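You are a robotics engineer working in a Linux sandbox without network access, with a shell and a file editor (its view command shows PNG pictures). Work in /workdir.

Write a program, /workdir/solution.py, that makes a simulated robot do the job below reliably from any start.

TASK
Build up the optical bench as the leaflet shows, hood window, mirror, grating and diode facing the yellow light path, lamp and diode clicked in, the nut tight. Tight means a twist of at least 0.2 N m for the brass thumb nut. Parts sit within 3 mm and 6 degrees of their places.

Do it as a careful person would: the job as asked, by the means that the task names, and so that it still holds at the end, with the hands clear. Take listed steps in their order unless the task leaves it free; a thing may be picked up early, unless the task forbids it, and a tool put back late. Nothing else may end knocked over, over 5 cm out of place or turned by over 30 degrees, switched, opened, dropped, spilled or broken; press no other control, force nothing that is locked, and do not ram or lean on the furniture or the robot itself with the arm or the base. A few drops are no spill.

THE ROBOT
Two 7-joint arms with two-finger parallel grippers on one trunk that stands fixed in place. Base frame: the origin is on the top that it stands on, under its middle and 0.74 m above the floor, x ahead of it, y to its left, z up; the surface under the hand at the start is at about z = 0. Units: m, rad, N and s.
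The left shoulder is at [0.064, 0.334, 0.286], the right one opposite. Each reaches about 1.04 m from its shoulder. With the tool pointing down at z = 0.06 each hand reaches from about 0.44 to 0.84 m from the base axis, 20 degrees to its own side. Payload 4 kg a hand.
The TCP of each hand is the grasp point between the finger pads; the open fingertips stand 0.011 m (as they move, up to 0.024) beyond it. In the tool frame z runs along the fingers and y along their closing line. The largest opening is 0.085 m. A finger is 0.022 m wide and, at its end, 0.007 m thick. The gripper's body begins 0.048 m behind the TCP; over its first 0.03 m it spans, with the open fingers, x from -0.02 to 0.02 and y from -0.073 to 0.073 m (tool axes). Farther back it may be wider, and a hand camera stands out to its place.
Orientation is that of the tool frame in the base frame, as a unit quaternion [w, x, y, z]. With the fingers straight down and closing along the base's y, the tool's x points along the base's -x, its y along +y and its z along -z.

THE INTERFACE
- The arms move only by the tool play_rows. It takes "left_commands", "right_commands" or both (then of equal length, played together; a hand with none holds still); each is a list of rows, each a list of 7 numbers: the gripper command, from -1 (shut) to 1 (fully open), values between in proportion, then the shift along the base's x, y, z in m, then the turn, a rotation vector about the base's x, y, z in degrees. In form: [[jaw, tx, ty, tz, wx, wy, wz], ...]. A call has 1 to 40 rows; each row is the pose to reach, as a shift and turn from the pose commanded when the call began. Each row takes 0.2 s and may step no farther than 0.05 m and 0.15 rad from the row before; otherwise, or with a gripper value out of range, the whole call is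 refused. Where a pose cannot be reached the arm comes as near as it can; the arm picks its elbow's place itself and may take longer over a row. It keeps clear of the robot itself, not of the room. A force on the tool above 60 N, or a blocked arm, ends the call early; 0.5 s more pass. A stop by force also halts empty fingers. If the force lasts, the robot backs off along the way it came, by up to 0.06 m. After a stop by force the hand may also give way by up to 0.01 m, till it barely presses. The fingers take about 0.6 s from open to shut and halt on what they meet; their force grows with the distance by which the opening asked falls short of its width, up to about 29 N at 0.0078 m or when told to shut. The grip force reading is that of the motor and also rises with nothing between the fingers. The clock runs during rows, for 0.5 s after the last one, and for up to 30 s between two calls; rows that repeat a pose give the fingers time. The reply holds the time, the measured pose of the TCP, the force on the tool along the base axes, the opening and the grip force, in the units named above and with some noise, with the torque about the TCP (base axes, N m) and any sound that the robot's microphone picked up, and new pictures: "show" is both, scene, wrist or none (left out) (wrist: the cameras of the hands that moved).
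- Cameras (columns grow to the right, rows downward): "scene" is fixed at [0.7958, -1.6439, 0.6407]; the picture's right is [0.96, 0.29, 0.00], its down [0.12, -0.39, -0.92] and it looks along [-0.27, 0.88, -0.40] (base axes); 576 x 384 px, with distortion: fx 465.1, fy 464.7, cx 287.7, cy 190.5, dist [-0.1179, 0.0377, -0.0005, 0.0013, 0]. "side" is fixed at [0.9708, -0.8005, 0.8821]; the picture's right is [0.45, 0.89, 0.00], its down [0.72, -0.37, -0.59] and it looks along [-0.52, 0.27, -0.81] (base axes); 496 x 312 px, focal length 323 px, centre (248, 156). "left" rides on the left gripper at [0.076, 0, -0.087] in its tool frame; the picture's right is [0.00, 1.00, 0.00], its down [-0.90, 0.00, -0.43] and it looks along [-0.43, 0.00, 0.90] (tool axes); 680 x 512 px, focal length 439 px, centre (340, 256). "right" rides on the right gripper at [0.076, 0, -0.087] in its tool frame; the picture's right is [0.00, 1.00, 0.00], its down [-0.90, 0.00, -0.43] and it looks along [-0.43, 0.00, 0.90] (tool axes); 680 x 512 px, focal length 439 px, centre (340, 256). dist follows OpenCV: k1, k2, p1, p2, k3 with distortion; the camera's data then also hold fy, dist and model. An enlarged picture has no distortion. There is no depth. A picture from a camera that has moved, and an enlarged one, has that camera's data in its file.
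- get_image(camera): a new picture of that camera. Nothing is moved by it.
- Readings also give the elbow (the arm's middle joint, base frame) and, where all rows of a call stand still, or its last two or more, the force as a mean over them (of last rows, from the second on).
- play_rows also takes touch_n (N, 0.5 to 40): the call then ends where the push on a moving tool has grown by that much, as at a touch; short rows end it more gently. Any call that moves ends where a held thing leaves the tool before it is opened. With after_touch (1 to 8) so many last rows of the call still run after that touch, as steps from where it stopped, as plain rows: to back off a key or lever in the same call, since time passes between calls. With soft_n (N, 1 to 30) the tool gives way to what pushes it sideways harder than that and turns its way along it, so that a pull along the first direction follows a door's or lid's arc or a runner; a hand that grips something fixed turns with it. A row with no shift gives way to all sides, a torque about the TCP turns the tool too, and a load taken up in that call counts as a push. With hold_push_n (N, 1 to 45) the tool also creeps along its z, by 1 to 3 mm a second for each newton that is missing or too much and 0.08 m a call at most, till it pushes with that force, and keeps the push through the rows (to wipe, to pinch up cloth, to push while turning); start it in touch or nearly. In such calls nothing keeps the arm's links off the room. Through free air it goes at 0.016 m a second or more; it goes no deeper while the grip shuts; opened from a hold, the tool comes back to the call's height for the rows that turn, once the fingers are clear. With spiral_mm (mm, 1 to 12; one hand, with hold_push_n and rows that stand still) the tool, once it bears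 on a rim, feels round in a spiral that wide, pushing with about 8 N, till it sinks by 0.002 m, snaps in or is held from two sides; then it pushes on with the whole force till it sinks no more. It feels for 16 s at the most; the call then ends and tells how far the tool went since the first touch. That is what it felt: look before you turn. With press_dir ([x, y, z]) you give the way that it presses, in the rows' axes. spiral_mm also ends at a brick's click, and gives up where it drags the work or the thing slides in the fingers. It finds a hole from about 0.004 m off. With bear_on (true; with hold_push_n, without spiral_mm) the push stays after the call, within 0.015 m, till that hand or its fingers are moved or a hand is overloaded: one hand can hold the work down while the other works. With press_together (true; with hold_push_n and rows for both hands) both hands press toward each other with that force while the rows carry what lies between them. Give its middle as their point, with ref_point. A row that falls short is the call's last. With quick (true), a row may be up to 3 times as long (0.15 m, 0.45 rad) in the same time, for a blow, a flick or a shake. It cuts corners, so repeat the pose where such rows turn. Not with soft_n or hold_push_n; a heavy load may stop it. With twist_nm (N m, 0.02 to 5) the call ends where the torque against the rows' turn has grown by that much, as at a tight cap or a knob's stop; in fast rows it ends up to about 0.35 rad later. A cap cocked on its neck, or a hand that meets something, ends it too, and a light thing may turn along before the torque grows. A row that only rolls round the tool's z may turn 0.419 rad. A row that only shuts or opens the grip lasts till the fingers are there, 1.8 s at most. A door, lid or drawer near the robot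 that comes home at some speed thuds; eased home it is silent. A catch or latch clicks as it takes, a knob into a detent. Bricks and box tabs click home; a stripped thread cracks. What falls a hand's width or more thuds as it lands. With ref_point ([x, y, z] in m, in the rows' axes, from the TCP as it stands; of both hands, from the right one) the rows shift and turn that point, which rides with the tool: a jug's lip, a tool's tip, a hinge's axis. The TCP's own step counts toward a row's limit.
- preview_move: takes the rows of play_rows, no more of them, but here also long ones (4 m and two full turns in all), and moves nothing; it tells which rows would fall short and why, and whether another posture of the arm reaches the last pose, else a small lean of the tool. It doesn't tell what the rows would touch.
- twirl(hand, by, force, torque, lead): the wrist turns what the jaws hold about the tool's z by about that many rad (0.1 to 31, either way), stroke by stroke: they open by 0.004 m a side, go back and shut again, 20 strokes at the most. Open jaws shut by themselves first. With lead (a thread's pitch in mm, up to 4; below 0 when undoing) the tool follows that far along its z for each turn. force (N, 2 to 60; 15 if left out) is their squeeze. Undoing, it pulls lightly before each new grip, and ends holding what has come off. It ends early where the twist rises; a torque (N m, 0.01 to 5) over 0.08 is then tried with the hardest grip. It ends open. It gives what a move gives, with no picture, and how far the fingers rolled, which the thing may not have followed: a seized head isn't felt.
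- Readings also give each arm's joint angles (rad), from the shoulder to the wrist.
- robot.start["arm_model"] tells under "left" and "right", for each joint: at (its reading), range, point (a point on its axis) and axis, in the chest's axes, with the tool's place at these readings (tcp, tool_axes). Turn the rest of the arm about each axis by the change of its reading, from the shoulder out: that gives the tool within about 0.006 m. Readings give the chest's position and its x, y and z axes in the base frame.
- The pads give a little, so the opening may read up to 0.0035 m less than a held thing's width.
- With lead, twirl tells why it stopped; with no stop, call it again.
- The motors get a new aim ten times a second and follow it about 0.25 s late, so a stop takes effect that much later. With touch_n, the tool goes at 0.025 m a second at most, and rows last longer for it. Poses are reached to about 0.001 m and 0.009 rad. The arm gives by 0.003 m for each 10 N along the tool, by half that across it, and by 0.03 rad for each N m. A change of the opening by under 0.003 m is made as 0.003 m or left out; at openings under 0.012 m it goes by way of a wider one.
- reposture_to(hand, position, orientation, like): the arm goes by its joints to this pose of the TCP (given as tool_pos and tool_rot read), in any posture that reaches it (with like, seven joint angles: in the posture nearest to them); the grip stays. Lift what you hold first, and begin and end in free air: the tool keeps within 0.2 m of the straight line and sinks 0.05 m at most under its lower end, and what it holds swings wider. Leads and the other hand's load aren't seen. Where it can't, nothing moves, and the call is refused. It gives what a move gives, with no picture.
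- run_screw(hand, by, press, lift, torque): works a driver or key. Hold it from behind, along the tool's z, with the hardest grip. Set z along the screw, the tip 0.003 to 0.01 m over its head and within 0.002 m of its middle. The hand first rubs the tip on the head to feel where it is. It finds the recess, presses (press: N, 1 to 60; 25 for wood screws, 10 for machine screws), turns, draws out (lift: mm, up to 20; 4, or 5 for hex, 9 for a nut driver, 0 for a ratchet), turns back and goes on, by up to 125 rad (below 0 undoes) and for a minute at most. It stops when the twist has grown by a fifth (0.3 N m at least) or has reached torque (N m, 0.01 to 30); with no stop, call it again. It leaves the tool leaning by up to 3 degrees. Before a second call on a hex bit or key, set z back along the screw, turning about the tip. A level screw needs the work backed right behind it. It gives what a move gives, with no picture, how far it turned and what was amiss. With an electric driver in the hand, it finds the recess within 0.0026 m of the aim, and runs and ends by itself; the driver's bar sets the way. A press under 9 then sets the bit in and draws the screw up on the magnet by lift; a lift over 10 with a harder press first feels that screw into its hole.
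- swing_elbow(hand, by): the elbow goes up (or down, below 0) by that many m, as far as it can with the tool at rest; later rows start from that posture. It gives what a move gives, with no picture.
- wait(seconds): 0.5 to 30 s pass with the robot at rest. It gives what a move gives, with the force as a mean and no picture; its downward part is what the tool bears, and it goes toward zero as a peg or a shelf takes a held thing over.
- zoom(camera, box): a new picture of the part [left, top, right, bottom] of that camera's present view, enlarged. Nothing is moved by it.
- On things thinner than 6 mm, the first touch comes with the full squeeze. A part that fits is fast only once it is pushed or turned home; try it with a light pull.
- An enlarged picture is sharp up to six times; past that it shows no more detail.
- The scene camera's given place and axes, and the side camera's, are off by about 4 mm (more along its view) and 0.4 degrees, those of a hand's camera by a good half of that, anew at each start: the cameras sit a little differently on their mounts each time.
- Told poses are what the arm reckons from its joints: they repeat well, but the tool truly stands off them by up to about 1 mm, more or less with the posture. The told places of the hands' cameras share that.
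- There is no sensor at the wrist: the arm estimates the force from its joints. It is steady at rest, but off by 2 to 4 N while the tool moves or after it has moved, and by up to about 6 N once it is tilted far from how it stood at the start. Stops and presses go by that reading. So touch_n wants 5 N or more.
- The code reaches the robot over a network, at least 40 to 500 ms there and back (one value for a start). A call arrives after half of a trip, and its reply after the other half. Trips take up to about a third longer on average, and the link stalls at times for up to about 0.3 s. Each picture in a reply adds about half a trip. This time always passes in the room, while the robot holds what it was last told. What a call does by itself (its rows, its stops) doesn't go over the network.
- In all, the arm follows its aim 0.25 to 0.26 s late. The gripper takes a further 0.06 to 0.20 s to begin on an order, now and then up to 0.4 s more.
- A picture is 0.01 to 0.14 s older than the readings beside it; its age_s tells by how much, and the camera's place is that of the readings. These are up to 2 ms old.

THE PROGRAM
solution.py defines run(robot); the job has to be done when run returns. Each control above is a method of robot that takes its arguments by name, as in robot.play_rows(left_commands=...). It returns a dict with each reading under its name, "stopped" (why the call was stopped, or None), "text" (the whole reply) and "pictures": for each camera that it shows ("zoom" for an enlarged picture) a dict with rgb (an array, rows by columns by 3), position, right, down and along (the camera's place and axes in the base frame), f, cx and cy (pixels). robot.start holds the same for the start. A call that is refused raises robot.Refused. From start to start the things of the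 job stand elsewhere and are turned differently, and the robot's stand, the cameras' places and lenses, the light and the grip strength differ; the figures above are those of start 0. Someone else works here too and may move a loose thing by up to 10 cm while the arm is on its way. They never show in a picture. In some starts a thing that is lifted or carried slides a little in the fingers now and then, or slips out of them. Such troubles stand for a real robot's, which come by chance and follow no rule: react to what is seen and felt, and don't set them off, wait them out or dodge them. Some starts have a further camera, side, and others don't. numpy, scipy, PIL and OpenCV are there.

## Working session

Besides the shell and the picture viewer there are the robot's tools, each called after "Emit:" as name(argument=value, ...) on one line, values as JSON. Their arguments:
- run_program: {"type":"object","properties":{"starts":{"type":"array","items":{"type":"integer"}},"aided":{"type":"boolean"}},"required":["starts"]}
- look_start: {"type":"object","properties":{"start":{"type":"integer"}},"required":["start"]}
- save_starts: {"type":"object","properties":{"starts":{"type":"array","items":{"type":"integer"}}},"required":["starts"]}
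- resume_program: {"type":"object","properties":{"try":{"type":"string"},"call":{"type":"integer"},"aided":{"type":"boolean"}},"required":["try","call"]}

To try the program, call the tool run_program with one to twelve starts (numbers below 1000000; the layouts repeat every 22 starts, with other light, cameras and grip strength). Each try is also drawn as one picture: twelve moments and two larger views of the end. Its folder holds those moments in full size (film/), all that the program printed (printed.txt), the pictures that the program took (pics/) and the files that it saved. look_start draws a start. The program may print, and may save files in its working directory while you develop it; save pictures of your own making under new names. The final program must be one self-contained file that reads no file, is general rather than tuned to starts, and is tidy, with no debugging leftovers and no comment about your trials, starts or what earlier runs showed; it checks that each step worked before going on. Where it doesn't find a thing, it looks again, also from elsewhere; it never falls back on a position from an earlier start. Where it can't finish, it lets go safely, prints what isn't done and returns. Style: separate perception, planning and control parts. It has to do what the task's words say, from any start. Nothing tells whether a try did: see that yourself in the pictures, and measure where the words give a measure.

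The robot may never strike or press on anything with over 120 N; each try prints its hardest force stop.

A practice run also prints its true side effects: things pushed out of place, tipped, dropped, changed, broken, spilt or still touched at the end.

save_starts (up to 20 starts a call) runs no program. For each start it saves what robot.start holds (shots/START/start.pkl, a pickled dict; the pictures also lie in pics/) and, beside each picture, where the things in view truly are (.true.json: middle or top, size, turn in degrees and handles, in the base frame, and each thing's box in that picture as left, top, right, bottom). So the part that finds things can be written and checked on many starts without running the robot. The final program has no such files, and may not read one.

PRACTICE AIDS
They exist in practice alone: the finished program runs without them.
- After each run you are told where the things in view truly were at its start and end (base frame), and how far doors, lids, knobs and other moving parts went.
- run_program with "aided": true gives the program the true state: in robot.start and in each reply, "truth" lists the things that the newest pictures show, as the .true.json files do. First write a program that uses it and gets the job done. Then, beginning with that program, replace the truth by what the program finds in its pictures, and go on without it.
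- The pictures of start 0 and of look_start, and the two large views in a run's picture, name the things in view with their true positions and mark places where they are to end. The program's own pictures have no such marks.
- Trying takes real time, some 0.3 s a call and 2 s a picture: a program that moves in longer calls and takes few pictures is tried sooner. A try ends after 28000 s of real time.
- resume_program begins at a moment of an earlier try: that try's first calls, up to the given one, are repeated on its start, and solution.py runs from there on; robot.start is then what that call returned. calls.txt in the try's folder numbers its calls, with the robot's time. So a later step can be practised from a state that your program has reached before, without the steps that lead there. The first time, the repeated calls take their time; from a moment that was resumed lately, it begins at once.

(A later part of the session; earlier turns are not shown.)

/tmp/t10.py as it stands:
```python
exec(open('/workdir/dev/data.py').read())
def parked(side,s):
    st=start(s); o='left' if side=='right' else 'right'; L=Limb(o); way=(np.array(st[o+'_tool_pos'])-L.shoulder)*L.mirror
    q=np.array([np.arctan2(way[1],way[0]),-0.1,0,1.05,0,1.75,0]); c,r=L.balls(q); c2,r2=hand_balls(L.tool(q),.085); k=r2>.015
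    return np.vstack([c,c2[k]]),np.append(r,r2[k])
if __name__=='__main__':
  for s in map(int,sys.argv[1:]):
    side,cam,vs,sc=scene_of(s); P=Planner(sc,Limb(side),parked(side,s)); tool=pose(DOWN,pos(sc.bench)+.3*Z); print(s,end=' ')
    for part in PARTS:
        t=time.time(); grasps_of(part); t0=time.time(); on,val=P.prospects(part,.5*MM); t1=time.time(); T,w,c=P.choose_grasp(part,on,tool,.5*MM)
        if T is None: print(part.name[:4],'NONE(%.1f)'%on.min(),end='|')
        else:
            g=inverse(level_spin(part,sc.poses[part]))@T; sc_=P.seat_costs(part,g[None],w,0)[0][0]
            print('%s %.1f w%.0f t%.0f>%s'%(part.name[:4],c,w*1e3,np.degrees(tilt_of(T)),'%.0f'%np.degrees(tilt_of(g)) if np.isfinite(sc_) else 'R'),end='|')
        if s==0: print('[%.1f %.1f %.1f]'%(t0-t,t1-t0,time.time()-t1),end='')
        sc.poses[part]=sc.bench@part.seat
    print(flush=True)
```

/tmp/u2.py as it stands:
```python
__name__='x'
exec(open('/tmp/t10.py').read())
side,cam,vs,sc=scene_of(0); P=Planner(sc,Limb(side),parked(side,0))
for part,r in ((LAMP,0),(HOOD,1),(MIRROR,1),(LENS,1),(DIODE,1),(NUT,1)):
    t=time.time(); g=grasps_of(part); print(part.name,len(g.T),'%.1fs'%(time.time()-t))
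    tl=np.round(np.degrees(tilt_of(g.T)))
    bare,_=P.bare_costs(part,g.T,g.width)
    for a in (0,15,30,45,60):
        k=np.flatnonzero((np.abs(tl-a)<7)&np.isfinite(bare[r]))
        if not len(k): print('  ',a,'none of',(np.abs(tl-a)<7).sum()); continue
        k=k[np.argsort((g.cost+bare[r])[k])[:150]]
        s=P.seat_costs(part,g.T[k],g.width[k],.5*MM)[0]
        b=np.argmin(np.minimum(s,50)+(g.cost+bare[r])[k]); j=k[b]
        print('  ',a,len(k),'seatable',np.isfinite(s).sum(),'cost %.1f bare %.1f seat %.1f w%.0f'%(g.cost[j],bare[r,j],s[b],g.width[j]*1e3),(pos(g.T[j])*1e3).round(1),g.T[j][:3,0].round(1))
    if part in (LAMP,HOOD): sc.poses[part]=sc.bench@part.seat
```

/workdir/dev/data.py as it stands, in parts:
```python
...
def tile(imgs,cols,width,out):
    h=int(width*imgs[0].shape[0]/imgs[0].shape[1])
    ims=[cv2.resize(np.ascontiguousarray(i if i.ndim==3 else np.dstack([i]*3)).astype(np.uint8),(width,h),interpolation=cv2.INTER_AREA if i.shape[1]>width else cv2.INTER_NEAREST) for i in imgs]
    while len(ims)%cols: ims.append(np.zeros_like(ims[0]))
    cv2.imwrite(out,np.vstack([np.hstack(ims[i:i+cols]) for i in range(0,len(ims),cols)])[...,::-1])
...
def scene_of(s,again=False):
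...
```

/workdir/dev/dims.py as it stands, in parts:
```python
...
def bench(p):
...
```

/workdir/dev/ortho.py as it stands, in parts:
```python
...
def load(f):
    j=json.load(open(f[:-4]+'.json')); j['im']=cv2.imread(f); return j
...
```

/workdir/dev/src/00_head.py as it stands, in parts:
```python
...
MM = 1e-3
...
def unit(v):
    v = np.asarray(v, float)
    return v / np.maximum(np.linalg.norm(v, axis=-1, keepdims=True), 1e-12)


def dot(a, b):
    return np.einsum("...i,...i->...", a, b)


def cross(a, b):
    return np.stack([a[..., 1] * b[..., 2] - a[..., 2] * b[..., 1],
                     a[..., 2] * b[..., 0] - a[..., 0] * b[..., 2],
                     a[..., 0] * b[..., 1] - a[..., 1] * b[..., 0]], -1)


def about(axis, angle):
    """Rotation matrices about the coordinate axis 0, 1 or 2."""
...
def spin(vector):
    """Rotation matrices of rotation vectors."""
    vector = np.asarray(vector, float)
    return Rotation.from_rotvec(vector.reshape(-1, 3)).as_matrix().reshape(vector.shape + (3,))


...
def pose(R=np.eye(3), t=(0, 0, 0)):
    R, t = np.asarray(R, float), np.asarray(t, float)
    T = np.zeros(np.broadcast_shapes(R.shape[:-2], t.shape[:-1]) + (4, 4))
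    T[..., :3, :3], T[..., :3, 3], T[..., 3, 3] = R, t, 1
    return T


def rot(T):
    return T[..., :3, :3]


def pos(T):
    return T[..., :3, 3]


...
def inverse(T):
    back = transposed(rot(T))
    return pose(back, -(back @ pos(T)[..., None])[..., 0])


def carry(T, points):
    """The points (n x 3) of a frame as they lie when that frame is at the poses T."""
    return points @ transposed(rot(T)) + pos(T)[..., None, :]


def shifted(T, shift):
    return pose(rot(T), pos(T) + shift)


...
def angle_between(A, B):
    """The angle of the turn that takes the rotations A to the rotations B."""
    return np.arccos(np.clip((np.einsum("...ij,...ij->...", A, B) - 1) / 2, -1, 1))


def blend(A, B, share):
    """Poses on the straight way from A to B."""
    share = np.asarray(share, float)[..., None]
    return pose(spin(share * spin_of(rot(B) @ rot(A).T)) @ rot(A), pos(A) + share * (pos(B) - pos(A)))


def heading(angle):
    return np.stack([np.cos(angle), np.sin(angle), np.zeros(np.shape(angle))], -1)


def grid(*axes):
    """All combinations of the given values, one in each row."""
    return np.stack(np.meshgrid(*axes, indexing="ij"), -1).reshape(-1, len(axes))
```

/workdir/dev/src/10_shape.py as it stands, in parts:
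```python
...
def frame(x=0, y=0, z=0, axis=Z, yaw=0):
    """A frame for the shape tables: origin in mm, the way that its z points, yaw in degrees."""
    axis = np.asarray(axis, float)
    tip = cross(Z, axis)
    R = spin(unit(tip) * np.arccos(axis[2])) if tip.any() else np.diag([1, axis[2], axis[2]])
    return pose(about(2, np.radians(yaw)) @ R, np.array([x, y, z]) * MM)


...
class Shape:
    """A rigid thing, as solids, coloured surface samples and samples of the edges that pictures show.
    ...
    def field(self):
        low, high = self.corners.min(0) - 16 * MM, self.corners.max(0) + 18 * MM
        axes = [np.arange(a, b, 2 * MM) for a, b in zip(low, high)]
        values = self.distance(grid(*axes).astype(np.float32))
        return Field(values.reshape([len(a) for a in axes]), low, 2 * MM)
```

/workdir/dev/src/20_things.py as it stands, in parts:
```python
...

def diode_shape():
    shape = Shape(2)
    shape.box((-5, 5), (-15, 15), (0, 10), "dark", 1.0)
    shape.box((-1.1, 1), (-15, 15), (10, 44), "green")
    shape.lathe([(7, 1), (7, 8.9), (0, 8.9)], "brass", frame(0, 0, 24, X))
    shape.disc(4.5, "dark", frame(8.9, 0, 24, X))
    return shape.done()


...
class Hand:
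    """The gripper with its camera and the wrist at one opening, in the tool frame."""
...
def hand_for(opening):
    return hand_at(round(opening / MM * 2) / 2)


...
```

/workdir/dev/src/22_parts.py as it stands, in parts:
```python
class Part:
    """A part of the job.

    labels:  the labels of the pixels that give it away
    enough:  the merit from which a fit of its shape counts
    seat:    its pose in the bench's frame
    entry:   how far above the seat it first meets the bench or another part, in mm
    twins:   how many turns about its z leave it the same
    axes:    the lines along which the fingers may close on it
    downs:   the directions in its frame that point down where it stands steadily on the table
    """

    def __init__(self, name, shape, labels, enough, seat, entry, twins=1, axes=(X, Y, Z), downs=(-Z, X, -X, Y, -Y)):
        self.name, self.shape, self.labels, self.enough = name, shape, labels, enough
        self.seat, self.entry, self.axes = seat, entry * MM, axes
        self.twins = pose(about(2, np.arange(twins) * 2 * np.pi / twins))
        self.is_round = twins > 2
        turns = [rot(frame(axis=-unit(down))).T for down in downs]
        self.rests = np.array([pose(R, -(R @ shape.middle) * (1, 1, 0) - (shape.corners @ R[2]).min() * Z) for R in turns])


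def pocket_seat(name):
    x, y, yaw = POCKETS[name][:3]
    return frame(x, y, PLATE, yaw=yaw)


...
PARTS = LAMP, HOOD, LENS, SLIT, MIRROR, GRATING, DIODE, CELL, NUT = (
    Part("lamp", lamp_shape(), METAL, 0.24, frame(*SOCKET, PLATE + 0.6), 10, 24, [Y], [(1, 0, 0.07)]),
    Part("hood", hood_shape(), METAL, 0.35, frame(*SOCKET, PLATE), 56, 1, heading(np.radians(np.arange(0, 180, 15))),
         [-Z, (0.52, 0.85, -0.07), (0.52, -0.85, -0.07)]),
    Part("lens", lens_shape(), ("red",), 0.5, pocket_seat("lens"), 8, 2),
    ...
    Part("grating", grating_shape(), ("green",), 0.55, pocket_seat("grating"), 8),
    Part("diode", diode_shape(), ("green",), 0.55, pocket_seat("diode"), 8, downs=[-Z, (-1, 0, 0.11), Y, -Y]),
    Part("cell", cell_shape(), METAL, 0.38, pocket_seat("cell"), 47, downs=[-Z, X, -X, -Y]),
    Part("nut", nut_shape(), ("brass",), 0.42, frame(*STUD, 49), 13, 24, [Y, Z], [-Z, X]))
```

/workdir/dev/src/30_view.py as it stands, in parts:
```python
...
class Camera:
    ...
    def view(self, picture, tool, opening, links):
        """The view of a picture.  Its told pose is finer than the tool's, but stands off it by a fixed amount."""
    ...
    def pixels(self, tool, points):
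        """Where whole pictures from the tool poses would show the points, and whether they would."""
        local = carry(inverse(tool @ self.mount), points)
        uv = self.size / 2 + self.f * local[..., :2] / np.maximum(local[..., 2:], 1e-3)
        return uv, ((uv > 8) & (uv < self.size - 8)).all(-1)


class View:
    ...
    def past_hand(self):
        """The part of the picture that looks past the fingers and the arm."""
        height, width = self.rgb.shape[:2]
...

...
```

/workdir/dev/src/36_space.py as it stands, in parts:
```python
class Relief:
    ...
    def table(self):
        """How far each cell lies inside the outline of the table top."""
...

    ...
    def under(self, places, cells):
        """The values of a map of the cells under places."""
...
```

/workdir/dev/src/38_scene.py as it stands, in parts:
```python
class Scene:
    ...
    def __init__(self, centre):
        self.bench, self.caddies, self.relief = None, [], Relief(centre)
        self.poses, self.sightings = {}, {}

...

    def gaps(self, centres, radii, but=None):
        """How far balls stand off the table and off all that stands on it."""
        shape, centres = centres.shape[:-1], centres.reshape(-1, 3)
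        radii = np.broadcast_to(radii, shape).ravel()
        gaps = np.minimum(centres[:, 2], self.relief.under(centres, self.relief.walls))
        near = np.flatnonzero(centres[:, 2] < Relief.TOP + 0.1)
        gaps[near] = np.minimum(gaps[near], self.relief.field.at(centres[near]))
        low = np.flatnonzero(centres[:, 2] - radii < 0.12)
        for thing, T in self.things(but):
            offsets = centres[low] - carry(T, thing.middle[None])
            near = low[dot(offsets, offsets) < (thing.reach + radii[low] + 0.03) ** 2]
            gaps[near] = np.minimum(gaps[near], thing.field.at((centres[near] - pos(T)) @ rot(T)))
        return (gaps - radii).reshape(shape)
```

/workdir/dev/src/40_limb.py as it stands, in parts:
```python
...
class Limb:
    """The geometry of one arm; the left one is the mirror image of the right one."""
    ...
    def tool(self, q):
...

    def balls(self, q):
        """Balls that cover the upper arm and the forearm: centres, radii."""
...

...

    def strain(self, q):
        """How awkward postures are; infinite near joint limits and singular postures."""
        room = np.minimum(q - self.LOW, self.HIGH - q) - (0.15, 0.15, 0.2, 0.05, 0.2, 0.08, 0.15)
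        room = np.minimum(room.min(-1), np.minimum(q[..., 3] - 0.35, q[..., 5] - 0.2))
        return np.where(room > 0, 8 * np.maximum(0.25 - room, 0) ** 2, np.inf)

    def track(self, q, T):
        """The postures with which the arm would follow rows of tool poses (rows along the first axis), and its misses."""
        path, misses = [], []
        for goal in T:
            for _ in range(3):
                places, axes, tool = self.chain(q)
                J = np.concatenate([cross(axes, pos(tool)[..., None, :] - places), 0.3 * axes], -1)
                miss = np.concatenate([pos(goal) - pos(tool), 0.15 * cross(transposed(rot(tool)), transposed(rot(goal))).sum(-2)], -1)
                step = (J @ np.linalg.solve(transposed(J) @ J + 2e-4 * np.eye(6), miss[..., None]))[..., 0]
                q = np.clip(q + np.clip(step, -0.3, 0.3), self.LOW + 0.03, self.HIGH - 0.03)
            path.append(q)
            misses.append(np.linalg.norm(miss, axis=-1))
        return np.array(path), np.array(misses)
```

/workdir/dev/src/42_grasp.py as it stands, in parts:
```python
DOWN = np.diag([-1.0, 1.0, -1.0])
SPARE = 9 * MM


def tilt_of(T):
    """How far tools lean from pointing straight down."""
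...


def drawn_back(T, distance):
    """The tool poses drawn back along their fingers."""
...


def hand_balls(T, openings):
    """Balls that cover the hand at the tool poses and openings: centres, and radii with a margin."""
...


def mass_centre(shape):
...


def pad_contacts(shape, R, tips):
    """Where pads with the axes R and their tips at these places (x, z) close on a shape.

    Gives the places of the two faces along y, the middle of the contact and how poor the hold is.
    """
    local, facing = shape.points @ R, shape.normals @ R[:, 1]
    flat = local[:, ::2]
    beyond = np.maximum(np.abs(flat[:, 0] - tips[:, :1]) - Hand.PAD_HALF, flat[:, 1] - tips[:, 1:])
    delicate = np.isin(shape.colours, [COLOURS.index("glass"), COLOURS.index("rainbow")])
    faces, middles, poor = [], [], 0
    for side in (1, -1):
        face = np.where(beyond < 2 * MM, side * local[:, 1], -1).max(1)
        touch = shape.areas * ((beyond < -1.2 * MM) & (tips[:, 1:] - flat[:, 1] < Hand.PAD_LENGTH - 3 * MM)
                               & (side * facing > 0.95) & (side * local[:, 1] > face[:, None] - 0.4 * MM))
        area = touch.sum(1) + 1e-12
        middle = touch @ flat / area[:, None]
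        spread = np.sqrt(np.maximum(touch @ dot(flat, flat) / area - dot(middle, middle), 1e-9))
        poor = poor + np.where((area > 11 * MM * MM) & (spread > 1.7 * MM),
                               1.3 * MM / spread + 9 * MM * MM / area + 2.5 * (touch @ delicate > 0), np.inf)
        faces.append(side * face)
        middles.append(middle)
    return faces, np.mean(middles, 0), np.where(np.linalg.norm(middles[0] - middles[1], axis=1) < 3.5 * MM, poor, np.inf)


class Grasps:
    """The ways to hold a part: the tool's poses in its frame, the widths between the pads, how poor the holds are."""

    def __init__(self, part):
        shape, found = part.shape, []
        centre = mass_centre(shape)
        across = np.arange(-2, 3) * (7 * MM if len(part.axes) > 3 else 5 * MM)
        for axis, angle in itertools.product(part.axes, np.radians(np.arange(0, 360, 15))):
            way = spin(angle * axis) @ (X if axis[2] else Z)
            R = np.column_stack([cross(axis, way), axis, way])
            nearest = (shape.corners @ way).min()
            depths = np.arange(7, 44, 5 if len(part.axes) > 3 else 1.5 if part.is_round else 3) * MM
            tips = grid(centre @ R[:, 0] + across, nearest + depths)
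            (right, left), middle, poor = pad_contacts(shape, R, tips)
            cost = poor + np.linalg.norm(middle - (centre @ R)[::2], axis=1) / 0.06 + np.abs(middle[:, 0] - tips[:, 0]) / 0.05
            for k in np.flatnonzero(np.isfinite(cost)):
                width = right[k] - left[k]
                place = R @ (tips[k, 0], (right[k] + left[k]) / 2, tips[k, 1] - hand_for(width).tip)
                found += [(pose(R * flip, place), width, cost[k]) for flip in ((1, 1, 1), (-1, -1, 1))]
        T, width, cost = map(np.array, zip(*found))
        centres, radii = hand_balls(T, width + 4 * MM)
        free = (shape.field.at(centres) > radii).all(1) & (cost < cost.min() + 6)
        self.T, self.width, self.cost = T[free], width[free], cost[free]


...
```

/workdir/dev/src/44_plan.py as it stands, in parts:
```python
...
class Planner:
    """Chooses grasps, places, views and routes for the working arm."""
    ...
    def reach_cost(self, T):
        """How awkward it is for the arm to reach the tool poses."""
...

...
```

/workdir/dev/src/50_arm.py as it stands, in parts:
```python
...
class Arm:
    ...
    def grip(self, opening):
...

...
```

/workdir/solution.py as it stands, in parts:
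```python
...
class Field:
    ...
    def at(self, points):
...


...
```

```bash
cd /workdir; df -h /workdir | tail -1; python3 - <<'E'
import re
p='dev/src/42_grasp.py'; s=open(p).read()
s=s.replace("np.where((area > 11 * MM * MM) & (spread > 1.7 * MM),","np.where((area > 8 * MM * MM) & (spread > 1.3 * MM),")
s=s.replace("""        across = np.arange(-2, 3) * (7 * MM if len(part.axes) > 3 else 5 * MM)
""","""        across = np.linspace(-1, 1, 2 * round(6 / part.step) + 1) * (14 * MM if part is HOOD else 10 * MM)
""")
s=s.replace("""            depths = np.arange(7, 44, 5 if len(part.axes) > 3 else 1.5 if part.is_round else 3) * MM
            tips = grid(centre @ R[:, 0] + across, nearest + depths)
""","""            tips = grid(centre @ R[:, 0] + across, nearest + np.arange(7, 44, part.step) * MM)
""")
s=s.replace("""            for k in np.flatnonzero(np.isfinite(cost)):
                width = right[k] - left[k]
""","""            cost += np.abs(right - left - np.median(right - left)) * 0
            for k in np.flatnonzero(np.isfinite(cost)):
                width = right[k] - left[k]
""") if 0 else s
open(p,'w').write(s)
p='dev/src/22_parts.py'; s=open(p).read()
s=s.replace("downs=(-Z, X, -X, Y, -Y)):","downs=(-Z, X, -X, Y, -Y), step=3):")
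s=s.replace("self.seat, self.entry, self.axes = seat, entry * MM, axes","self.seat, self.entry, self.axes, self.step = seat, entry * MM, axes, step")
s=s.replace("""steadily on the table
""","""steadily on the table
    step:    how far apart the grasps that are tried on it lie, in mm
""")
s=s.replace("[(1, 0, 0.07)]),","[(1, 0, 0.07)], 1.5),").replace("(0.52, -0.85, -0.07)]),","(0.52, -0.85, -0.07)], 4),")
s=s.replace("""pocket_seat("diode"), 8, downs=[-Z, (-1, 0, 0.11), Y, -Y]),""","""pocket_seat("diode"), 8, 1, [X, Y], [-Z, (-1, 0, 0.11), Y, -Y], 1.3),""")
s=s.replace("[Y, Z], [-Z, X]))","[Y, Z], [-Z, X], 1.5))")
open(p,'w').write(s)
p='dev/src/20_things.py'; s=open(p).read()
s=s.replace("""def diode_shape():
    shape = Shape(2)""","""def diode_shape():
    shape = Shape(2, 1.4)""")
open(p,'w').write(s)
E
export OMP_NUM_THREADS=1 OPENBLAS_NUM_THREADS=1; sed -i 's/((LAMP,0),(HOOD,1),(MIRROR,1),(LENS,1),(DIODE,1),(NUT,1))/((LAMP,0),(DIODE,1))/' /tmp/u2.py; python3 /tmp/u2.py
```

```text
/dev/vda        252G  2.2G   80G   3% /
lamp 5652 0.2s
   0 none of 292
   15 none of 420
   30 none of 314
   45 66 seatable 66 cost 1.2 bare 0.7 seat 1.0 w26 [-14.8   0.   30.2] [ 0.7 -0.   0.7]
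   60 50 seatable 41 cost 1.1 bare 0.4 seat 2.0 w26 [-16.3   0.   27.3] [ 0.5 -0.   0.9]
diode 16646 0.9s
   0 none of 670
   15 none of 1330
   30 none of 1274
   45 2 seatable 0 cost 3.8 bare 0.8 seat inf w14 [28.8  0.  35.4] [-0.7  0.   0.7]
   60 6 seatable 0 cost 1.8 bare 0.8 seat inf w30 [22.7  0.  17. ] [ 0.5 -0.  -0.9]
```

```bash
cd /workdir; export OMP_NUM_THREADS=1 OPENBLAS_NUM_THREADS=1; cat > /tmp/u3.py <<'E'
__name__='x'
exec(open('/tmp/t10.py').read())
for s in (0,1,5,9,13,15):
  side,cam,vs,sc=scene_of(s); P=Planner(sc,Limb(side),parked(side,s))
  for p in PARTS[:6]: sc.poses[p]=sc.bench@p.seat
  print(s,'bench yaw %.0f'%np.degrees(np.arctan2(sc.bench[1,0],sc.bench[0,0])))
  for tl in (30,40,45,50):
    t=np.radians(tl); way=np.array([-np.sin(t),0,-np.cos(t)]); xa=np.array([-np.cos(t),0,np.sin(t)])
    R=np.column_stack([xa,np.cross(way,xa),way]); A=np.array([2.2,0,24+(tl-45)*-.1])*MM
    g=pose(R,A-xa*11*MM-way*hand_for(.014).tip)
    T=sc.bench@DIODE.seat@g
    c,r=hand_balls(T,.014+SPARE); gp=sc.gaps(c,r,DIODE); k=gp.argmin()
    Tp=sc.poses[DIODE]@g; c2,r2=hand_balls(Tp,.014+SPARE); gp2=sc.gaps(c2,r2,DIODE); k2=gp2.argmin()
    print('  ',tl,'seat gap %.1f ball'%(gp[k]*1e3),(hand_for(.023).centres[k]*1e3).round(),'reach %.1f'%P.reach_cost(T[None])[0],'| pick gap %.1f'%(gp2[k2]*1e3),(hand_for(.023).centres[k2]*1e3).round(),'reach %.1f'%P.reach_cost(Tp[None])[0])
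E
python3 /tmp/u3.py
```

```text
0 bench yaw -131
   30 seat gap 10.5 ball [ -6.  37. -28.] reach 0.0 | pick gap -17.5 [ 82.   0. -97.] reach inf
   40 seat gap 4.1 ball [-12. -17. -35.] reach 0.1 | pick gap -2.7 [ 82.   0. -97.] reach 0.2
   45 seat gap -1.6 ball [-42.   0. -92.] reach 0.2 | pick gap 2.9 [ 10. -18.  23.] reach 0.0
   50 seat gap -5.5 ball [-42.   0. -92.] reach 0.4 | pick gap 2.9 [ 10. -18.  23.] reach 0.0
1 bench yaw -49
   30 seat gap 10.5 ball [ -6.  37. -28.] reach 0.5 | pick gap -11.0 [   0.    0. -260.] reach inf
   40 seat gap 4.1 ball [-12. -17. -35.] reach 0.8 | pick gap 1.2 [ 10. -18.  23.] reach inf
   45 seat gap -1.6 ball [-42.   0. -92.] reach 1.4 | pick gap 1.2 [ 10. -18.  23.] reach inf
   50 seat gap -5.5 ball [-42.   0. -92.] reach inf | pick gap 1.3 [ 10. -18.  23.] reach inf
5 bench yaw -35
   30 seat gap 10.5 ball [ -6.  37. -28.] reach 0.5 | pick gap -12.5 [ 82.   0. -97.] reach inf
   40 seat gap 4.1 ball [-12. -17. -35.] reach 0.5 | pick gap 1.4 [ 82.   0. -97.] reach inf
   45 seat gap -1.6 ball [-42.   0. -92.] reach 0.7 | pick gap 9.4 [ 82.   0. -97.] reach inf
   50 seat gap -5.5 ball [-42.   0. -92.] reach 0.7 | pick gap 7.7 [ -6. -43. -38.] reach inf
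9 bench yaw -122
   30 seat gap 10.5 ball [ -6.  37. -28.] reach 0.0 | pick gap -29.0 [ 82.   0. -97.] reach inf
   40 seat gap 4.1 ball [-12. -17. -35.] reach 0.0 | pick gap -5.6 [ 82.   0. -97.] reach inf
   45 seat gap -1.6 ball [-42.   0. -92.] reach 0.0 | pick gap 5.0 [ 10. -18.  23.] reach inf
   50 seat gap -5.5 ball [-42.   0. -92.] reach 0.0 | pick gap 5.1 [ 10. -18.  23.] reach inf
13 bench yaw 53
   30 seat gap 10.5 ball [ -6.  37. -28.] reach 0.3 | pick gap -38.2 [ 82.   0. -97.] reach 0.0
   40 seat gap 4.1 ball [-12. -17. -35.] reach 0.4 | pick gap -21.6 [ 82.   0. -97.] reach 0.0
   45 seat gap -1.6 ball [-42.   0. -92.] reach 0.4 | pick gap -9.3 [ 82.   0. -97.] reach 0.0
   50 seat gap -5.5 ball [-42.   0. -92.] reach 0.4 | pick gap -5.7 [ 82.   0. -97.] reach 0.0
15 bench yaw -83
   30 seat gap 10.1 ball [  6. -59. -70.] reach inf | pick gap -35.6 [ 82.   0. -97.] reach inf
   40 seat gap 4.1 ball [-12. -17. -35.] reach inf | pick gap -16.7 [ 82.   0. -97.] reach inf
   45 seat gap -1.6 ball [-42.   0. -92.] reach 0.5 | pick gap -5.8 [ 82.   0. -97.] reach inf
   50 seat gap -5.5 ball [-42.   0. -92.] reach 0.3 | pick gap 2.9 [ 82.   0. -97.] reach inf
```

```bash
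cd /workdir; python3 - <<'E'
p='dev/src/42_grasp.py'; s=open(p).read()
i=s.index("class Grasps:")
s=s[:i]+'''def lean_cost(T, weight):
    tilt = tilt_of(T)
    return np.where(tilt < STEEPEST, weight * (tilt / np.radians(45)) ** 2, np.inf)


def gap_cost(gaps, least):
    return np.where(gaps > least, np.clip(1 - gaps / (3 * MM), 0, None) ** 2, np.inf)


def bare_costs(T, widths, least):
    """The cost of gripping at the tool poses over a bare table."""
    centres, radii = hand_balls(T, widths)
    return lean_cost(T, 0.6) + gap_cost((centres[..., 2] - radii).min(-1), least)


class Grasps:
    """The ways to hold a part.

    T:      the tool's poses in the part's frame
    width:  the widths between the pads
    cost:   how poor the holds are
    bare:   for each of the part's rests, what it costs to have the hand there
    """

    def __init__(self, part):
        centre, step = mass_centre(part.shape), 15 if part is HOOD else 7.5
        found = [self._from_way(part, centre, axis, spin(angle * axis) @ (X if axis[2] else Z))
                 for axis in part.axes for angle in np.radians(np.arange(0, 360, step))]
        T, width, cost, bare = map(np.concatenate, zip(*filter(None, found)))
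        good = cost < cost.min() + 6
        self.T, self.width, self.cost, self.bare = T[good], width[good], cost[good], bare[good].T

    @staticmethod
    def _from_way(part, centre, axis, way):
        """The best grasps that close along an axis, with the fingers pointing one way."""
        shape, R = part.shape, np.column_stack([cross(axis, way), axis, way])
        across = np.linspace(-1, 1, 2 * round(6 / part.step) + 1) * (14 * MM if part is HOOD else 10 * MM)
        tips = grid(centre @ R[:, 0] + across, (shape.corners @ way).min() + np.arange(7, 44, part.step) * MM)
        (right, left), middle, poor = pad_contacts(shape, R, tips)
        cost = poor + np.linalg.norm(middle - (centre @ R)[::2], axis=1) / 0.06 + np.abs(middle[:, 0] - tips[:, 0]) / 0.05
        k = np.argsort(cost)[:np.isfinite(cost).sum()].repeat(2)
        if not len(k):
            return None
        width, is_flipped = right[k] - left[k], np.arange(len(k)) % 2
        places = np.column_stack([tips[k, 0], (right[k] + left[k]) / 2, tips[k, 1] - [hand_for(w).tip for w in width]])
        T = pose(R * np.array([[1, 1, 1], [-1, -1, 1]])[is_flipped, None], places @ R.T)
        centres, radii = hand_balls(T, width + 4 * MM)
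        bare = bare_costs(part.rests[:, None] @ T, width, 0.8 * MM).T
        free = np.flatnonzero((shape.field.at(centres) > radii).all(1))
        kinds = np.column_stack([np.round(tips[k] / (5 * MM)), is_flipped, np.isfinite(bare), bare < 1.2])
        keep = free[np.unique(kinds[free], axis=0, return_index=True)[1]]
        return T[keep], width[keep], cost[k[keep]], bare[keep]


@functools.lru_cache(2)
def grasps_of(part):
    return Grasps(part)
'''
s=s.replace("SPARE = 9 * MM\n","SPARE, HOVER, LIFT = 9 * MM, 70 * MM, 45 * MM\nSTEEPEST = np.radians(64)\n")
open(p,'w').write(s)
E
cat > dev/src/44_plan.py <<'E'


def level_spin(part, T):
    """A round part's pose, turned about its axis so that its y is level."""
    if part.is_round and abs(T[2, 2]) < 0.999:
        return T @ pose(about(2, np.arctan2(-T[2, 1], -T[2, 0])))
    return T


def cheapest(costs, exact, batch=96, most=4000):
    """The index and value of the least sum of costs and exact(indices), which is never below zero."""
    order, best = np.argsort(costs)[:min(np.isfinite(costs).sum(), most)], (None, np.inf)
    for start in range(0, len(order), batch):
        index = order[start:start + batch]
        if costs[index[0]] >= best[1] - 0.05:
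            break
        sums = costs[index] + exact(index)
        if sums.min() < best[1]:
            best = index[sums.argmin()], sums.min()
    return best


def lean_and_yaw(R):
    """Splits a tool's orientation into a level rotation vector and the turn about the upright before it."""
    lean = unit(cross(-Z, R[:, 2])) * tilt_of(R)
    upright = spin(-lean) @ R
    return lean, np.arctan2(-upright[1, 0], -upright[0, 0])


def arcs(start, goal, shares, bulges, windings):
    """Tool poses (one row for each share of the way) on arcs that bulge out and turn one or the other way round."""
    (lean, yaw), (last_lean, last_yaw) = lean_and_yaw(rot(start)), lean_and_yaw(rot(goal))
    turn = (last_yaw - yaw + np.pi) % (2 * np.pi) - np.pi
    s = shares[:, None, None]
    ease = s * s * (3 - 2 * s)
    R = spin(lean + ease * (last_lean - lean)) @ about(2, yaw + ease[..., 0] * (turn - windings * np.copysign(2 * np.pi, turn)))
    return pose(R @ DOWN, pos(start) + ease * (pos(goal) - pos(start)) + 4 * s * (1 - s) * bulges)


def efforts(T):
    """How many rows the steps between the poses take at full speed."""
    return np.maximum(np.linalg.norm(np.diff(pos(T), axis=0), axis=-1) / 0.036, angle_between(rot(T[1:]), rot(T[:-1])) / 0.115)


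class Planner:
    """Chooses grasps, places, views and routes for the working arm."""

    REGRASP = 3.0

    def __init__(self, scene, limb, idle_balls):
        self.scene, self.limb = scene, limb
        heights = np.arange(0, 0.9, 0.05)
        uprights = np.vstack([grid([x], [y], heights[heights < top]) for x, y, top in ((0, 0, 0.9), (0.06, 0.33, 0.3), (0.06, -0.33, 0.3))])
        self.fixed = np.vstack([idle_balls[0], uprights]), np.append(idle_balls[1], np.full(len(uprights), 0.068))

    # ---- clearance and reach

    def _gaps(self, centres, radii, but=None):
        """The least gap of each group of balls to the things on the table and to the rest of the robot."""
        large = radii > 15 * MM
        bulk = centres[..., large, :]
        squares = dot(bulk, bulk)[..., None] - 2 * bulk @ self.fixed[0].T + dot(self.fixed[0], self.fixed[0])
        apart = np.sqrt(np.maximum(squares, 0)) - self.fixed[1] - radii[large, None]
        return np.minimum(self.scene.gaps(centres, radii, but).min(-1), apart.min((-1, -2), initial=1))

    def hand_gaps(self, T, openings, but=None):
        return self._gaps(*hand_balls(T, openings), but)

    def part_gaps(self, part, T):
        return self._gaps(carry(T, part.shape.points[part.shape.order[:40]]), np.full(40, 3 * MM), part)

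    def arm_gaps(self, q):
        centres, radii = self.limb.balls(q)
        return self._gaps(centres[..., 3:, :], radii[3:])

    def best_posture(self, T):
        """The best postures for the tool poses, and how awkward they are."""
        q = self.limb.postures(T)
        costs = self.limb.strain(q) + 0.8 * Limb.SWIVELS ** 2
        best = np.take_along_axis(q, costs.argmin(-1)[..., None, None], -2)[..., 0, :]
        return best, costs.min(-1) + 0.1 * np.isinf(costs).sum(-1)

    def reach_cost(self, T):
        q, costs = self.best_posture(T)
        return costs + gap_cost(self.arm_gaps(q) / 8, 0.5 * MM)

    def work_cost(self, part, T, widths, rise, least):
        """The cost of working at the tool poses: the open hand comes or goes along its fingers, the full one upright."""
        costs, widths = np.zeros(len(T)), np.broadcast_to(widths, len(T))
        for back, up, spare in ((0, 0, SPARE), (0, 0, 0), (HOVER, 0, SPARE), (0, rise, 0),
                                (0.012, 0, SPARE), (0.03, 0, SPARE), (0, 0.012, 0), (0, 0.03, 0)):
            k = np.flatnonzero(np.isfinite(costs))
            gaps = self.hand_gaps(shifted(drawn_back(T[k], back), up * Z), widths[k] + spare, part)
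            costs[k] = np.maximum(costs[k], gap_cost(gaps, least))
        for there in (T, drawn_back(T, HOVER), shifted(T, rise * Z)):
            k = np.flatnonzero(np.isfinite(costs))
            costs[k] += self.reach_cost(there[k]) / 2
        return costs

    # ---- grasps and places

    def seat_costs(self, part, grips, widths, least):
        """The cost of seating the part with each of the grips, and the part's pose for it."""
        twins = part.twins[::1 if len(grips) == 1 or not part.is_round else 2]
        seats = self.scene.bench @ part.seat @ twins
        T = seats[:, None] @ grips
        costs = lean_cost(T, 4.0 if part is NUT else 1.0)
        if part is NUT:
            costs[:, np.abs(grips[:, 2, 1]) > 0.3] = np.inf
        k = np.isfinite(costs)
        costs[k] += self.work_cost(part, T[k], np.broadcast_to(widths, costs.shape)[k], part.entry + 0.02, least)
        return costs.min(0), seats[costs.argmin(0)]

    def prospects(self, part, least):
        """For each grasp of a part, the cost of all that follows it; for each rest, the best grasp and all its cost."""
        grasps = grasps_of(part)
        seat, tilts = np.full(len(grasps.T), np.inf), np.round(np.degrees(tilt_of(grasps.T)) / 7.5)
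        for tilt in range(9):
            tried = set()
            for usable in (np.ones(len(seat), bool), *np.isfinite(grasps.bare)):
                index = np.flatnonzero(usable & (tilts == tilt))
                tried.update(index[np.argsort(grasps.cost[index])[:14 if part.is_round else 70]])
            index = np.array(sorted(tried), int)
            if len(index):
                seat[index] = self.seat_costs(part, grasps.T[index], grasps.width[index], least)[0]
        onward = seat
        for _ in range(4):
            totals = grasps.bare + grasps.cost + onward + self.REGRASP
            onward = np.minimum(seat, (grasps.bare + totals.min(1)[:, None]).min(0))
        if part in self.scene.unsure:
            totals[1:] = np.inf
            onward = grasps.bare[0] + totals[0].min()
        return onward, totals

    def choose_grasp(self, part, onward, tool, least):
        """The best way to pick up a part from the tool's present pose: the index of the grasp and its tool pose."""
        grasps = grasps_of(part)
        twins = part.twins[::1 if abs(self.scene.poses[part][2, 2]) > 0.999 or not part.is_round else len(part.twins)]
        T = (level_spin(part, self.scene.poses[part]) @ twins[:, None] @ grasps.T).reshape(-1, 4, 4)
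        index = np.tile(np.arange(len(grasps.T)), len(twins))
        away = angle_between(rot(T), rot(tool)) + 8 * np.linalg.norm(pos(T) - HOVER * rot(T)[..., 2] - pos(tool), axis=1)
        costs = (grasps.cost + onward)[index] + lean_cost(T, 0.6) + 0.04 * away + 0.4 * (away > 0.25)
        best, _ = cheapest(costs, lambda k: self.work_cost(part, T[k], grasps.width[index[k]], LIFT, least))
        return None if best is None else (index[best], T[best])

    def choose_place(self, part, grip, width, totals, tool):
        """Where to put a held part: its pose there and whether that is its seat.  None if there is no such place."""
        seat_cost, seat = (a[0] for a in self.seat_costs(part, grip[None], width, -MM))
        if part in self.scene.unsure:
            seat_cost = np.inf
        bare = bare_costs(part.rests[:, None] @ part.twins @ grip, width, -0.5 * MM)
        costs = bare.min(1) + totals.min(1)
        for k in np.argsort(costs):
            if costs[k] >= seat_cost:
                break
            rest = part.rests[k] @ part.twins[bare[k].argmin()]
            spot = self._spot(part, rest, rest @ grip, width, k, totals[k].argmin(), tool)
            if spot is not None:
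                return spot @ rest, False
        return (seat, True) if np.isfinite(seat_cost) else None

    def _spot(self, part, rest, hand, width, k, following, tool):
        """A free spot on the table, with a turn, where a part can be set down and taken up anew."""
        scene, grasps, steps = self.scene, grasps_of(part), np.arange(-0.4, 0.4, 0.02)
        spots = grid(steps, steps, [0.0]) + pos(scene.bench) * (1, 1, 0)
        room = np.min([scene.gaps(spots + h * Z, 0.0, part, table=False) for h in (6 * MM, 20 * MM)], 0) - part.shape.reach
        edge = scene.relief.under(spots, scene.relief.table)
        costs = (np.where((room > 0) & (edge > 0.06) & scene.relief.under(spots, scene.relief.on_table), 0, np.inf)
                 + 30 * np.maximum(0.025 - room, 0) + 12 * np.maximum(0.13 - edge, 0)
                 + 1.2 * np.linalg.norm(spots - pos(tool), axis=1) + 0.8 * np.linalg.norm(spots - pos(scene.bench), axis=1))
        places = pose(about(2, np.arange(16) * np.pi / 8), spots[:, None]).reshape(-1, 4, 4)
        costs = costs.repeat(16) + 0.06 * angle_between(rot(places) @ rot(hand), rot(tool))
        again = part.rests[k] @ grasps.T[following]
        best, _ = cheapest(costs, lambda i: self.work_cost(part, places[i] @ hand, width, LIFT, -0.6 * MM)
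                           + self.work_cost(part, places[i] @ again, grasps.width[following], LIFT, 0.0))
        return None if best is None else places[best]

    # ---- routes

    def route(self, q, start, goal, opening, load=None, then=()):
        """A clear way for the tool as lists of rows, from whose end it can go on to further poses; None if none is.

        A load is a part and the tool's pose in its frame.
        """
        aside = unit(cross(Z, pos(goal) - pos(start) + 1e-6 * X))
        options = grid([0, 0.025, 0.06, 0.12, 0.2, 0.3], [0, -0.1, 0.1], [0, 1])
        bulges, windings = options[:, :1] * Z + options[:, 1:2] * aside, options[:, 2]
        T = arcs(start, goal, np.linspace(0, 1, 31), bulges, windings)
        legs = [blend(a, b, np.arange(1, 4) / 3) for a, b in zip([goal, *then], then)]
        postures, misses = self.limb.track(np.tile(q, (len(options), 1)), np.concatenate(
            [T[1:], *(np.repeat(leg[:, None], len(options), 1) for leg in legs)]))
        room = np.minimum(self.limb.room(postures), 0.15)
        costs = 0.02 * efforts(T).sum(0) + 40 * ((0.15 - room) ** 2).max(0) + 20 * (0.15 - room[29:].min(0)) ** 2
        costs += 0.8 * (postures[-1, :, 2] - self.best_posture([goal, *then][-1])[0][2]) ** 2 * 0.2
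        costs[(misses.max(0) > 3 * MM) | (room.min(0) < min(self.limb.room(q), 0) - 0.04)] = np.inf

        def clearance(k):
            gaps = self.hand_gaps(T[:, k], opening, load and load[0])
            if load:
                gaps = np.minimum(gaps, self.part_gaps(load[0], T[:, k] @ inverse(load[1])))
            ends = np.minimum(gaps[0], gaps[-1]) - 1.5 * MM
            gaps[1:] = np.minimum(gaps[1:], np.maximum(self.arm_gaps(postures[:30, k]), 0) * 2 + 1e-4 * 0)
            near = (np.clip(1 - gaps / 0.035, 0, None) ** 2).mean(0)
            return np.where((gaps > np.minimum(ends, 7 * MM)).all(0), 6 * near, np.inf)

        best, _ = cheapest(costs + (2.0 if load else 0.5) * options[:, 0], clearance, 6)
        return None if best is None else self._rows(start, goal, bulges[best:best + 1], windings[best:best + 1])

    @staticmethod
    def _rows(start, goal, bulge, winding):
        """An arc cut in calls that each begin and end slowly."""
        shares = np.linspace(0, 1, 200)
        effort = np.append(0, np.cumsum(efforts(arcs(start, goal, shares, bulge, winding)) + 1e-9))
        count = int(effort[-1] // 24) + 1
        speeds = np.array([0.3, 0.7] + [1] * int(np.ceil(max(effort[-1] / count - 2, 0))) + [0.7, 0.3, 0])
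        return [arcs(start, goal, np.interp((k + np.cumsum(speeds) / speeds.sum()) / count, effort / effort[-1], shares),
                     bulge, winding)[:, 0] for k in range(count)]


class Lookout:
    """Chooses poses for the hand, one after the other, from which its camera shows spots from ever new sides."""

    def __init__(self, planner, view, spots, weights, centre, radius, heights, facing=None):
        rng, count, camera = np.random.default_rng(len(planner.scene.sightings)), 3000, view.camera
        lean, yaw, side = rng.uniform(-np.pi, np.pi, (3, count))
        places = centre * (1, 1, 0) + heading(side) * radius * np.sqrt(rng.random((count, 1))) + rng.uniform(*heights, (count, 1)) * Z
        T = pose(spin(heading(lean) * rng.uniform(0, 0.7, (count, 1))) @ about(2, yaw) @ DOWN, places)
        T = T[camera.pixels(T, spots[::len(spots) // 30 + 1])[1].mean(1) > 0.1]
        T = T[(planner.best_posture(T)[1] < 0.9) & (planner.hand_gaps(T, Hand.WIDEST) > 0.012)]
        self.T, self.costs = T, np.minimum(planner.reach_cost(T), 2)
        uv, inside = camera.pixels(T, spots)
        column, row = np.moveaxis(np.clip(uv, 0, camera.size - 1).astype(int), -1, 0)
        ways = (pos(T @ camera.mount)[:, None] - spots).astype(np.float32)
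        distance, self.ways = np.linalg.norm(ways, axis=-1), ways / np.linalg.norm(ways, axis=-1, keepdims=True)
        self.worth = (inside & view.past_hand[row, column]) * np.minimum(1, ((heights[0] + 0.22) / distance) ** 3)
        if facing is not None:
            self.worth *= np.clip(self.ways @ facing, 0, 0.6)
        self.weights = np.array(weights, float)

    def next(self, tool):
        """The next pose; None if none shows anything."""
        away = angle_between(rot(self.T), rot(tool)) + 2 * np.linalg.norm(pos(self.T) - pos(tool), axis=1)
        gains = self.worth @ self.weights * (1 - 0.4 * self.costs) * (1 - 0.08 * away)
        if gains.max(initial=0) <= 0:
            return None
        best = gains.argmax()
        seen = self.worth[best] > 0
        self.weights[seen] *= 0.55
        self.worth[:, seen] *= np.minimum(1, ((self.ways[:, seen] - self.ways[best, seen]) ** 2).sum(-1) / 0.3)
        return self.T[best]
E
python3 - <<'E'
p='/workdir/dev/src/40_limb.py'; s=open(p).read()
a=s.index("    def strain(self, q):"); b=s.index("    def track(")
s=s[:a]+'''    def room(self, q):
        """How far postures keep off the joints' limits and off singular postures, beyond a margin."""
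        room = np.minimum(q - self.LOW, self.HIGH - q) - (0.1, 0.1, 0.15, 0.03, 0.15, 0.05, 0.1)
        return np.minimum(room.min(-1), np.minimum(q[..., 3] - 0.3, q[..., 5] - 0.15))

    def strain(self, q):
        """How awkward postures are."""
        room = self.room(q)
        return np.where(room > 0.04, 8 * np.maximum(0.29 - room, 0) ** 2, np.inf)

'''+s[b:]
open(p,'w').write(s)
p='/workdir/dev/src/38_scene.py'; s=open(p).read()
s=s.replace("self.poses, self.sightings = {}, {}","self.poses, self.sightings, self.unsure = {}, {}, set()")
s=s.replace("def gaps(self, centres, radii, but=None):","def gaps(self, centres, radii, but=None, table=True):")
s=s.replace("gaps = np.minimum(centres[:, 2], self.relief.under(centres, self.relief.walls))","gaps = np.minimum(centres[:, 2] if table else 1.0, self.relief.under(centres, self.relief.walls))")
open(p,'w').write(s)
E
cat > /tmp/u4.py <<'E'
__name__='x'
exec(open('/tmp/t10.py').read())
import resource
for s in map(int,sys.argv[1:]):
    side,cam,vs,sc=scene_of(s); L=Limb(side); P=Planner(sc,L,parked(side,s)); st=start(s)
    q=np.array(st[side+'_joint angles']); tool=L.tool(q); up=shifted(tool,(0,0,max(0,.36-tool[2,3]))); q=L.track(q,blend(tool,up,np.linspace(0,1,5)))[0][-1]; tool=up
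    print(s,end=' '); t00=time.time(); nrows=0
    def go(goal,op,load=None,then=()):
        global q,tool,nrows
        r=P.route(q,tool,goal,op,load,then)
        if r is None: print('!',end=''); q=P.best_posture(goal)[0]; tool=goal; return
        R=np.concatenate(r); nrows+=len(R); q=L.track(q,R)[0][-1]; tool=goal
    def mv(goal):
        global q,tool
        qq,m=L.track(q,blend(tool,goal,np.linspace(0,1,6))); q=qq[-1]; tool=goal
        if m.max()>.003: print('?',end='')
    for part in PARTS:
        print(part.name[:4],end=' ')
        for it in range(5):
            on,tot=P.prospects(part,.5*MM); c=P.choose_grasp(part,on,tool,.5*MM)
            if c is None: print('NONE',end=''); break
            k,T=c; G=grasps_of(part); w=G.width[k]; g=G.T[k]
            go(drawn_back(T,HOVER),w+SPARE,None,[T,shifted(T,LIFT*Z)]); mv(T); mv(shifted(T,LIFT*Z))
            c=P.choose_place(part,g,w,tot,tool)
            if c is None: print('NOPLACE',end=''); break
            place,is_seat=c; H=place@g
            print('w%.0f(%.1f):%.0f>%.0f%s'%(w*1e3,G.cost[k],np.degrees(tilt_of(T)),np.degrees(tilt_of(H)),'' if is_seat else 'r%d '%np.argmin(np.abs(part.rests[:,2,:3]@Z-place[2,2]) if part.is_round else -(part.rests[:,2,:3]@place[2,:3]))),end='')
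            go(shifted(H,((part.entry+.02) if is_seat else .025)*Z),w,(part,g),[H,drawn_back(H,HOVER)]); mv(H); mv(drawn_back(H,HOVER)); sc.poses[part]=place
            if is_seat: break
        sc.poses[part]=sc.bench@part.seat; print(end='|')
    print('%.0fs %drows %dMB'%(time.time()-t00,nrows,resource.getrusage(0).ru_maxrss/1024),flush=True)
E
export OMP_NUM_THREADS=1 OPENBLAS_NUM_THREADS=1; (python3 /tmp/u4.py 0 1 2 3 4 5 6 7 8 > /tmp/o1 2>&1 & python3 /tmp/u4.py 9 10 11 12 13 14 15 16 17 > /tmp/o2 2>&1; wait; cat /tmp/o1 /tmp/o2)
```

```text
0 lamp w26(1.8):35>60|hood w45(0.8):15>15|lens w30(0.6):30>30|slit w6(0.4):8>8|mirr w34(0.5):0>0|grat w34(0.5):7>8|diod w14(3.4):26>60r0 w2(0.9):0>0|cell w30(1.2):30>30|nut w25(1.6):21>30|14s 451rows 293MB
1 lamp w26(1.3):4>4r0 w26(1.9):57>38|hood w45(0.7):12>14r2 w45(0.7):56>30|lens w30(0.6):22>23|slit w6(0.5):0>0|mirr w34(0.6):8>8r1 w34(0.9):37>52r0 w34(0.5):0>0|grat w34(0.5):7>8|diod NONE|cell w53(0.7):30>30|nut w25(1.2):15>15|14s 517rows 366MB
2 lamp w26(1.3):0>4r0 !w26(1.9):57>38|hood w45(0.8):32>60r0 w45(0.7):0>0|lens w30(0.5):8>8|slit w6(0.5):0>0|mirr w12(1.8):30>30|grat w34(0.5):16>0|diod w30(1.4):13>1r1 w14(3.4):36>60r0 w2(0.9):0>0|cell NONE|nut w25(1.2):37>0r1 w25(1.7):60>30|16s 550rows 419MB
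3 lamp w26(1.1):10>4r0 w26(1.9):57>38|hood w45(0.7):15>15|lens w30(0.5):0>0|slit w6(0.4):8>8|mirr w34(0.5):0>0|grat w34(0.5):0>0|diod w14(3.4):37>60r0 !w2(0.9):0>0|cell w30(0.5):8>8|nut NOPLACE|16s 404rows 419MB
4 lamp w26(1.7):38>53|hood NOPLACE|lens w30(0.5):8>8|slit w6(0.4):7>8|mirr w34(0.6):30>30|grat w34(0.5):0>0|diod w30(1.4):8>9r1 w14(3.4):36>60r0 w2(0.9):0>0|cell w30(0.5):3>0|nut w25(1.1):0>0|14s 502rows 424MB
5 lamp w26(1.8):30>60|hood NOPLACE|lens w30(0.5):0>0r1 w30(1.0):60>30|slit w6(0.4):8>8|mirr w34(0.5):16>0|grat w34(1.2):38>53!|diod NONE|cell w53(2.0):20>45r0 w30(0.5):8>8|nut NONE|14s 324rows 426MB
6 lamp w26(1.1):12>4r0 w26(1.9):57>38|hood w45(0.7):0>0|lens w30(0.6):15>15|slit w6(0.4):8>8|mirr w34(0.5):0>0|grat !w34(1.1):37>52r0 w34(0.5):0>0|diod NONE|cell w53(0.6):0>0|nut w25(1.2):23>30|12s 404rows 426MB
7 lamp w22(5.8):8>12r0 w26(1.9):57>38|hood w45(0.7):4>17r1 w45(0.7):56>30|lens w40(0.9):22>23r1 !w30(1.0):60>30|slit w6(0.5):0>0|mirr w34(0.5):0>0|grat w34(0.4):8>8|diod NONE|cell w53(0.6):45>45r0 w30(0.5):0>0|nut NONE|15s 503rows 426MB
8 lamp w26(1.1):12>11r0 w26(1.9):57>38|hood w45(0.7):15>15|lens w14(0.9):30>30|slit w6(0.4):7>8|mirr NONE|grat w34(0.5):0>0|diod w14(3.4):17>60r0 w2(0.9):0>0|cell w30(0.5):7>8|nut w25(1.2):15>15|11s 362rows 426MB
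9 lamp w26(1.7):40>52|hood w45(0.7):1>0|lens w30(0.5):0>0|slit w6(0.5):0>0|mirr w34(0.6):7>8|grat w34(0.5):0>0|diod NONE|cell w53(0.7):30>30|nut NONE|13s 301rows 278MB
10 lamp w26(1.3):22>33r0 w26(1.7):42>53|hood w45(0.7):0>0|lens w30(0.5):0>0|slit w6(0.5):0>0|mirr w34(0.6):15>15|grat w34(0.6):7>8r2 w34(0.8):60>30|diod NONE|cell NONE|nut w25(1.6):11>38|16s 311rows 364MB
11 lamp w26(1.7):38>53|hood w45(0.8):15>15|lens w30(0.5):8>8|slit w6(0.4):7>8|mirr w34(0.7):15>15|grat w34(0.5):0>0|diod w30(1.4):1>1r1 w14(3.4):36>60r0 w2(0.9):0>0|cell w30(0.5):8>8|nut w25(1.3):19>15|13s 371rows 401MB
12 lamp w26(1.1):7>3r0 w26(1.9):57>38|hood NONE|lens w30(0.5):8>8|slit w6(0.4):7>8|mirr w34(0.5):0>0|grat w34(0.5):15>0|diod !w14(3.4):37>36r1 w14(3.4):36>60r0 !w2(0.9):0>0|cell w30(0.5):8>8|nut w25(1.2):22>23|13s 379rows 401MB
13 lamp w26(1.3):0>4r0 w26(1.9):57>38|hood w45(1.0):37>34r2 w45(0.9):57>30|lens w30(0.5):0>0|slit w6(0.5):0>0|mirr w34(0.5):0>0|grat w34(0.5):30>30!|diod w14(3.4):37>60r0 w2(0.9):0>0|cell w30(0.5):8>8|nut w25(1.3):18>15|14s 487rows 421MB
14 lamp w26(1.7):37>53|hood w45(0.8):15>15|lens w30(0.5):8>8|slit w6(0.4):8>8|mirr w34(0.6):15>15|grat w34(0.5):1>0r1 w34(0.7):52>38|diod NONE|cell w30(0.5):15>15|nut w25(1.1):0>0|11s 417rows 421MB
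15 lamp w22(6.0):0>4r0 !w26(1.9):57>38|hood w40(0.9):30>29r1 w45(0.8):41>45r0 w45(0.7):30>30|lens w14(1.5):23>23|slit w6(0.5):23>23|mirr w34(0.6):15>15|grat w40(0.5):1>0r1 w34(0.7):45>45|diod NONE|cell w53(0.7):30>30|nut w25(1.4):5>53|13s 477rows 427MB
16 lamp w26(1.1):8>4r0 w26(1.9):57>38|hood w45(0.7):0>0|lens w30(0.5):0>0|slit w6(0.5):1>0|mirr w34(0.6):15>15|grat w34(0.6):22>23|diod w30(1.4):11>1r1 w14(3.4):36>60r0 !w2(0.9):0>0|cell w30(0.5):5>8|nut w25(1.1):0>0|13s 427rows 427MB
17 lamp w26(1.1):14>4r0 w26(1.7):42>52|hood w45(0.7):15>15|lens w30(0.5):8>8|slit w6(0.4):8>8|mirr w34(0.5):0>0|grat w34(0.5):0>0|diod NONE|cell w30(0.5):15>15|nut w25(1.1):0>0|11s 351rows 427MB
```

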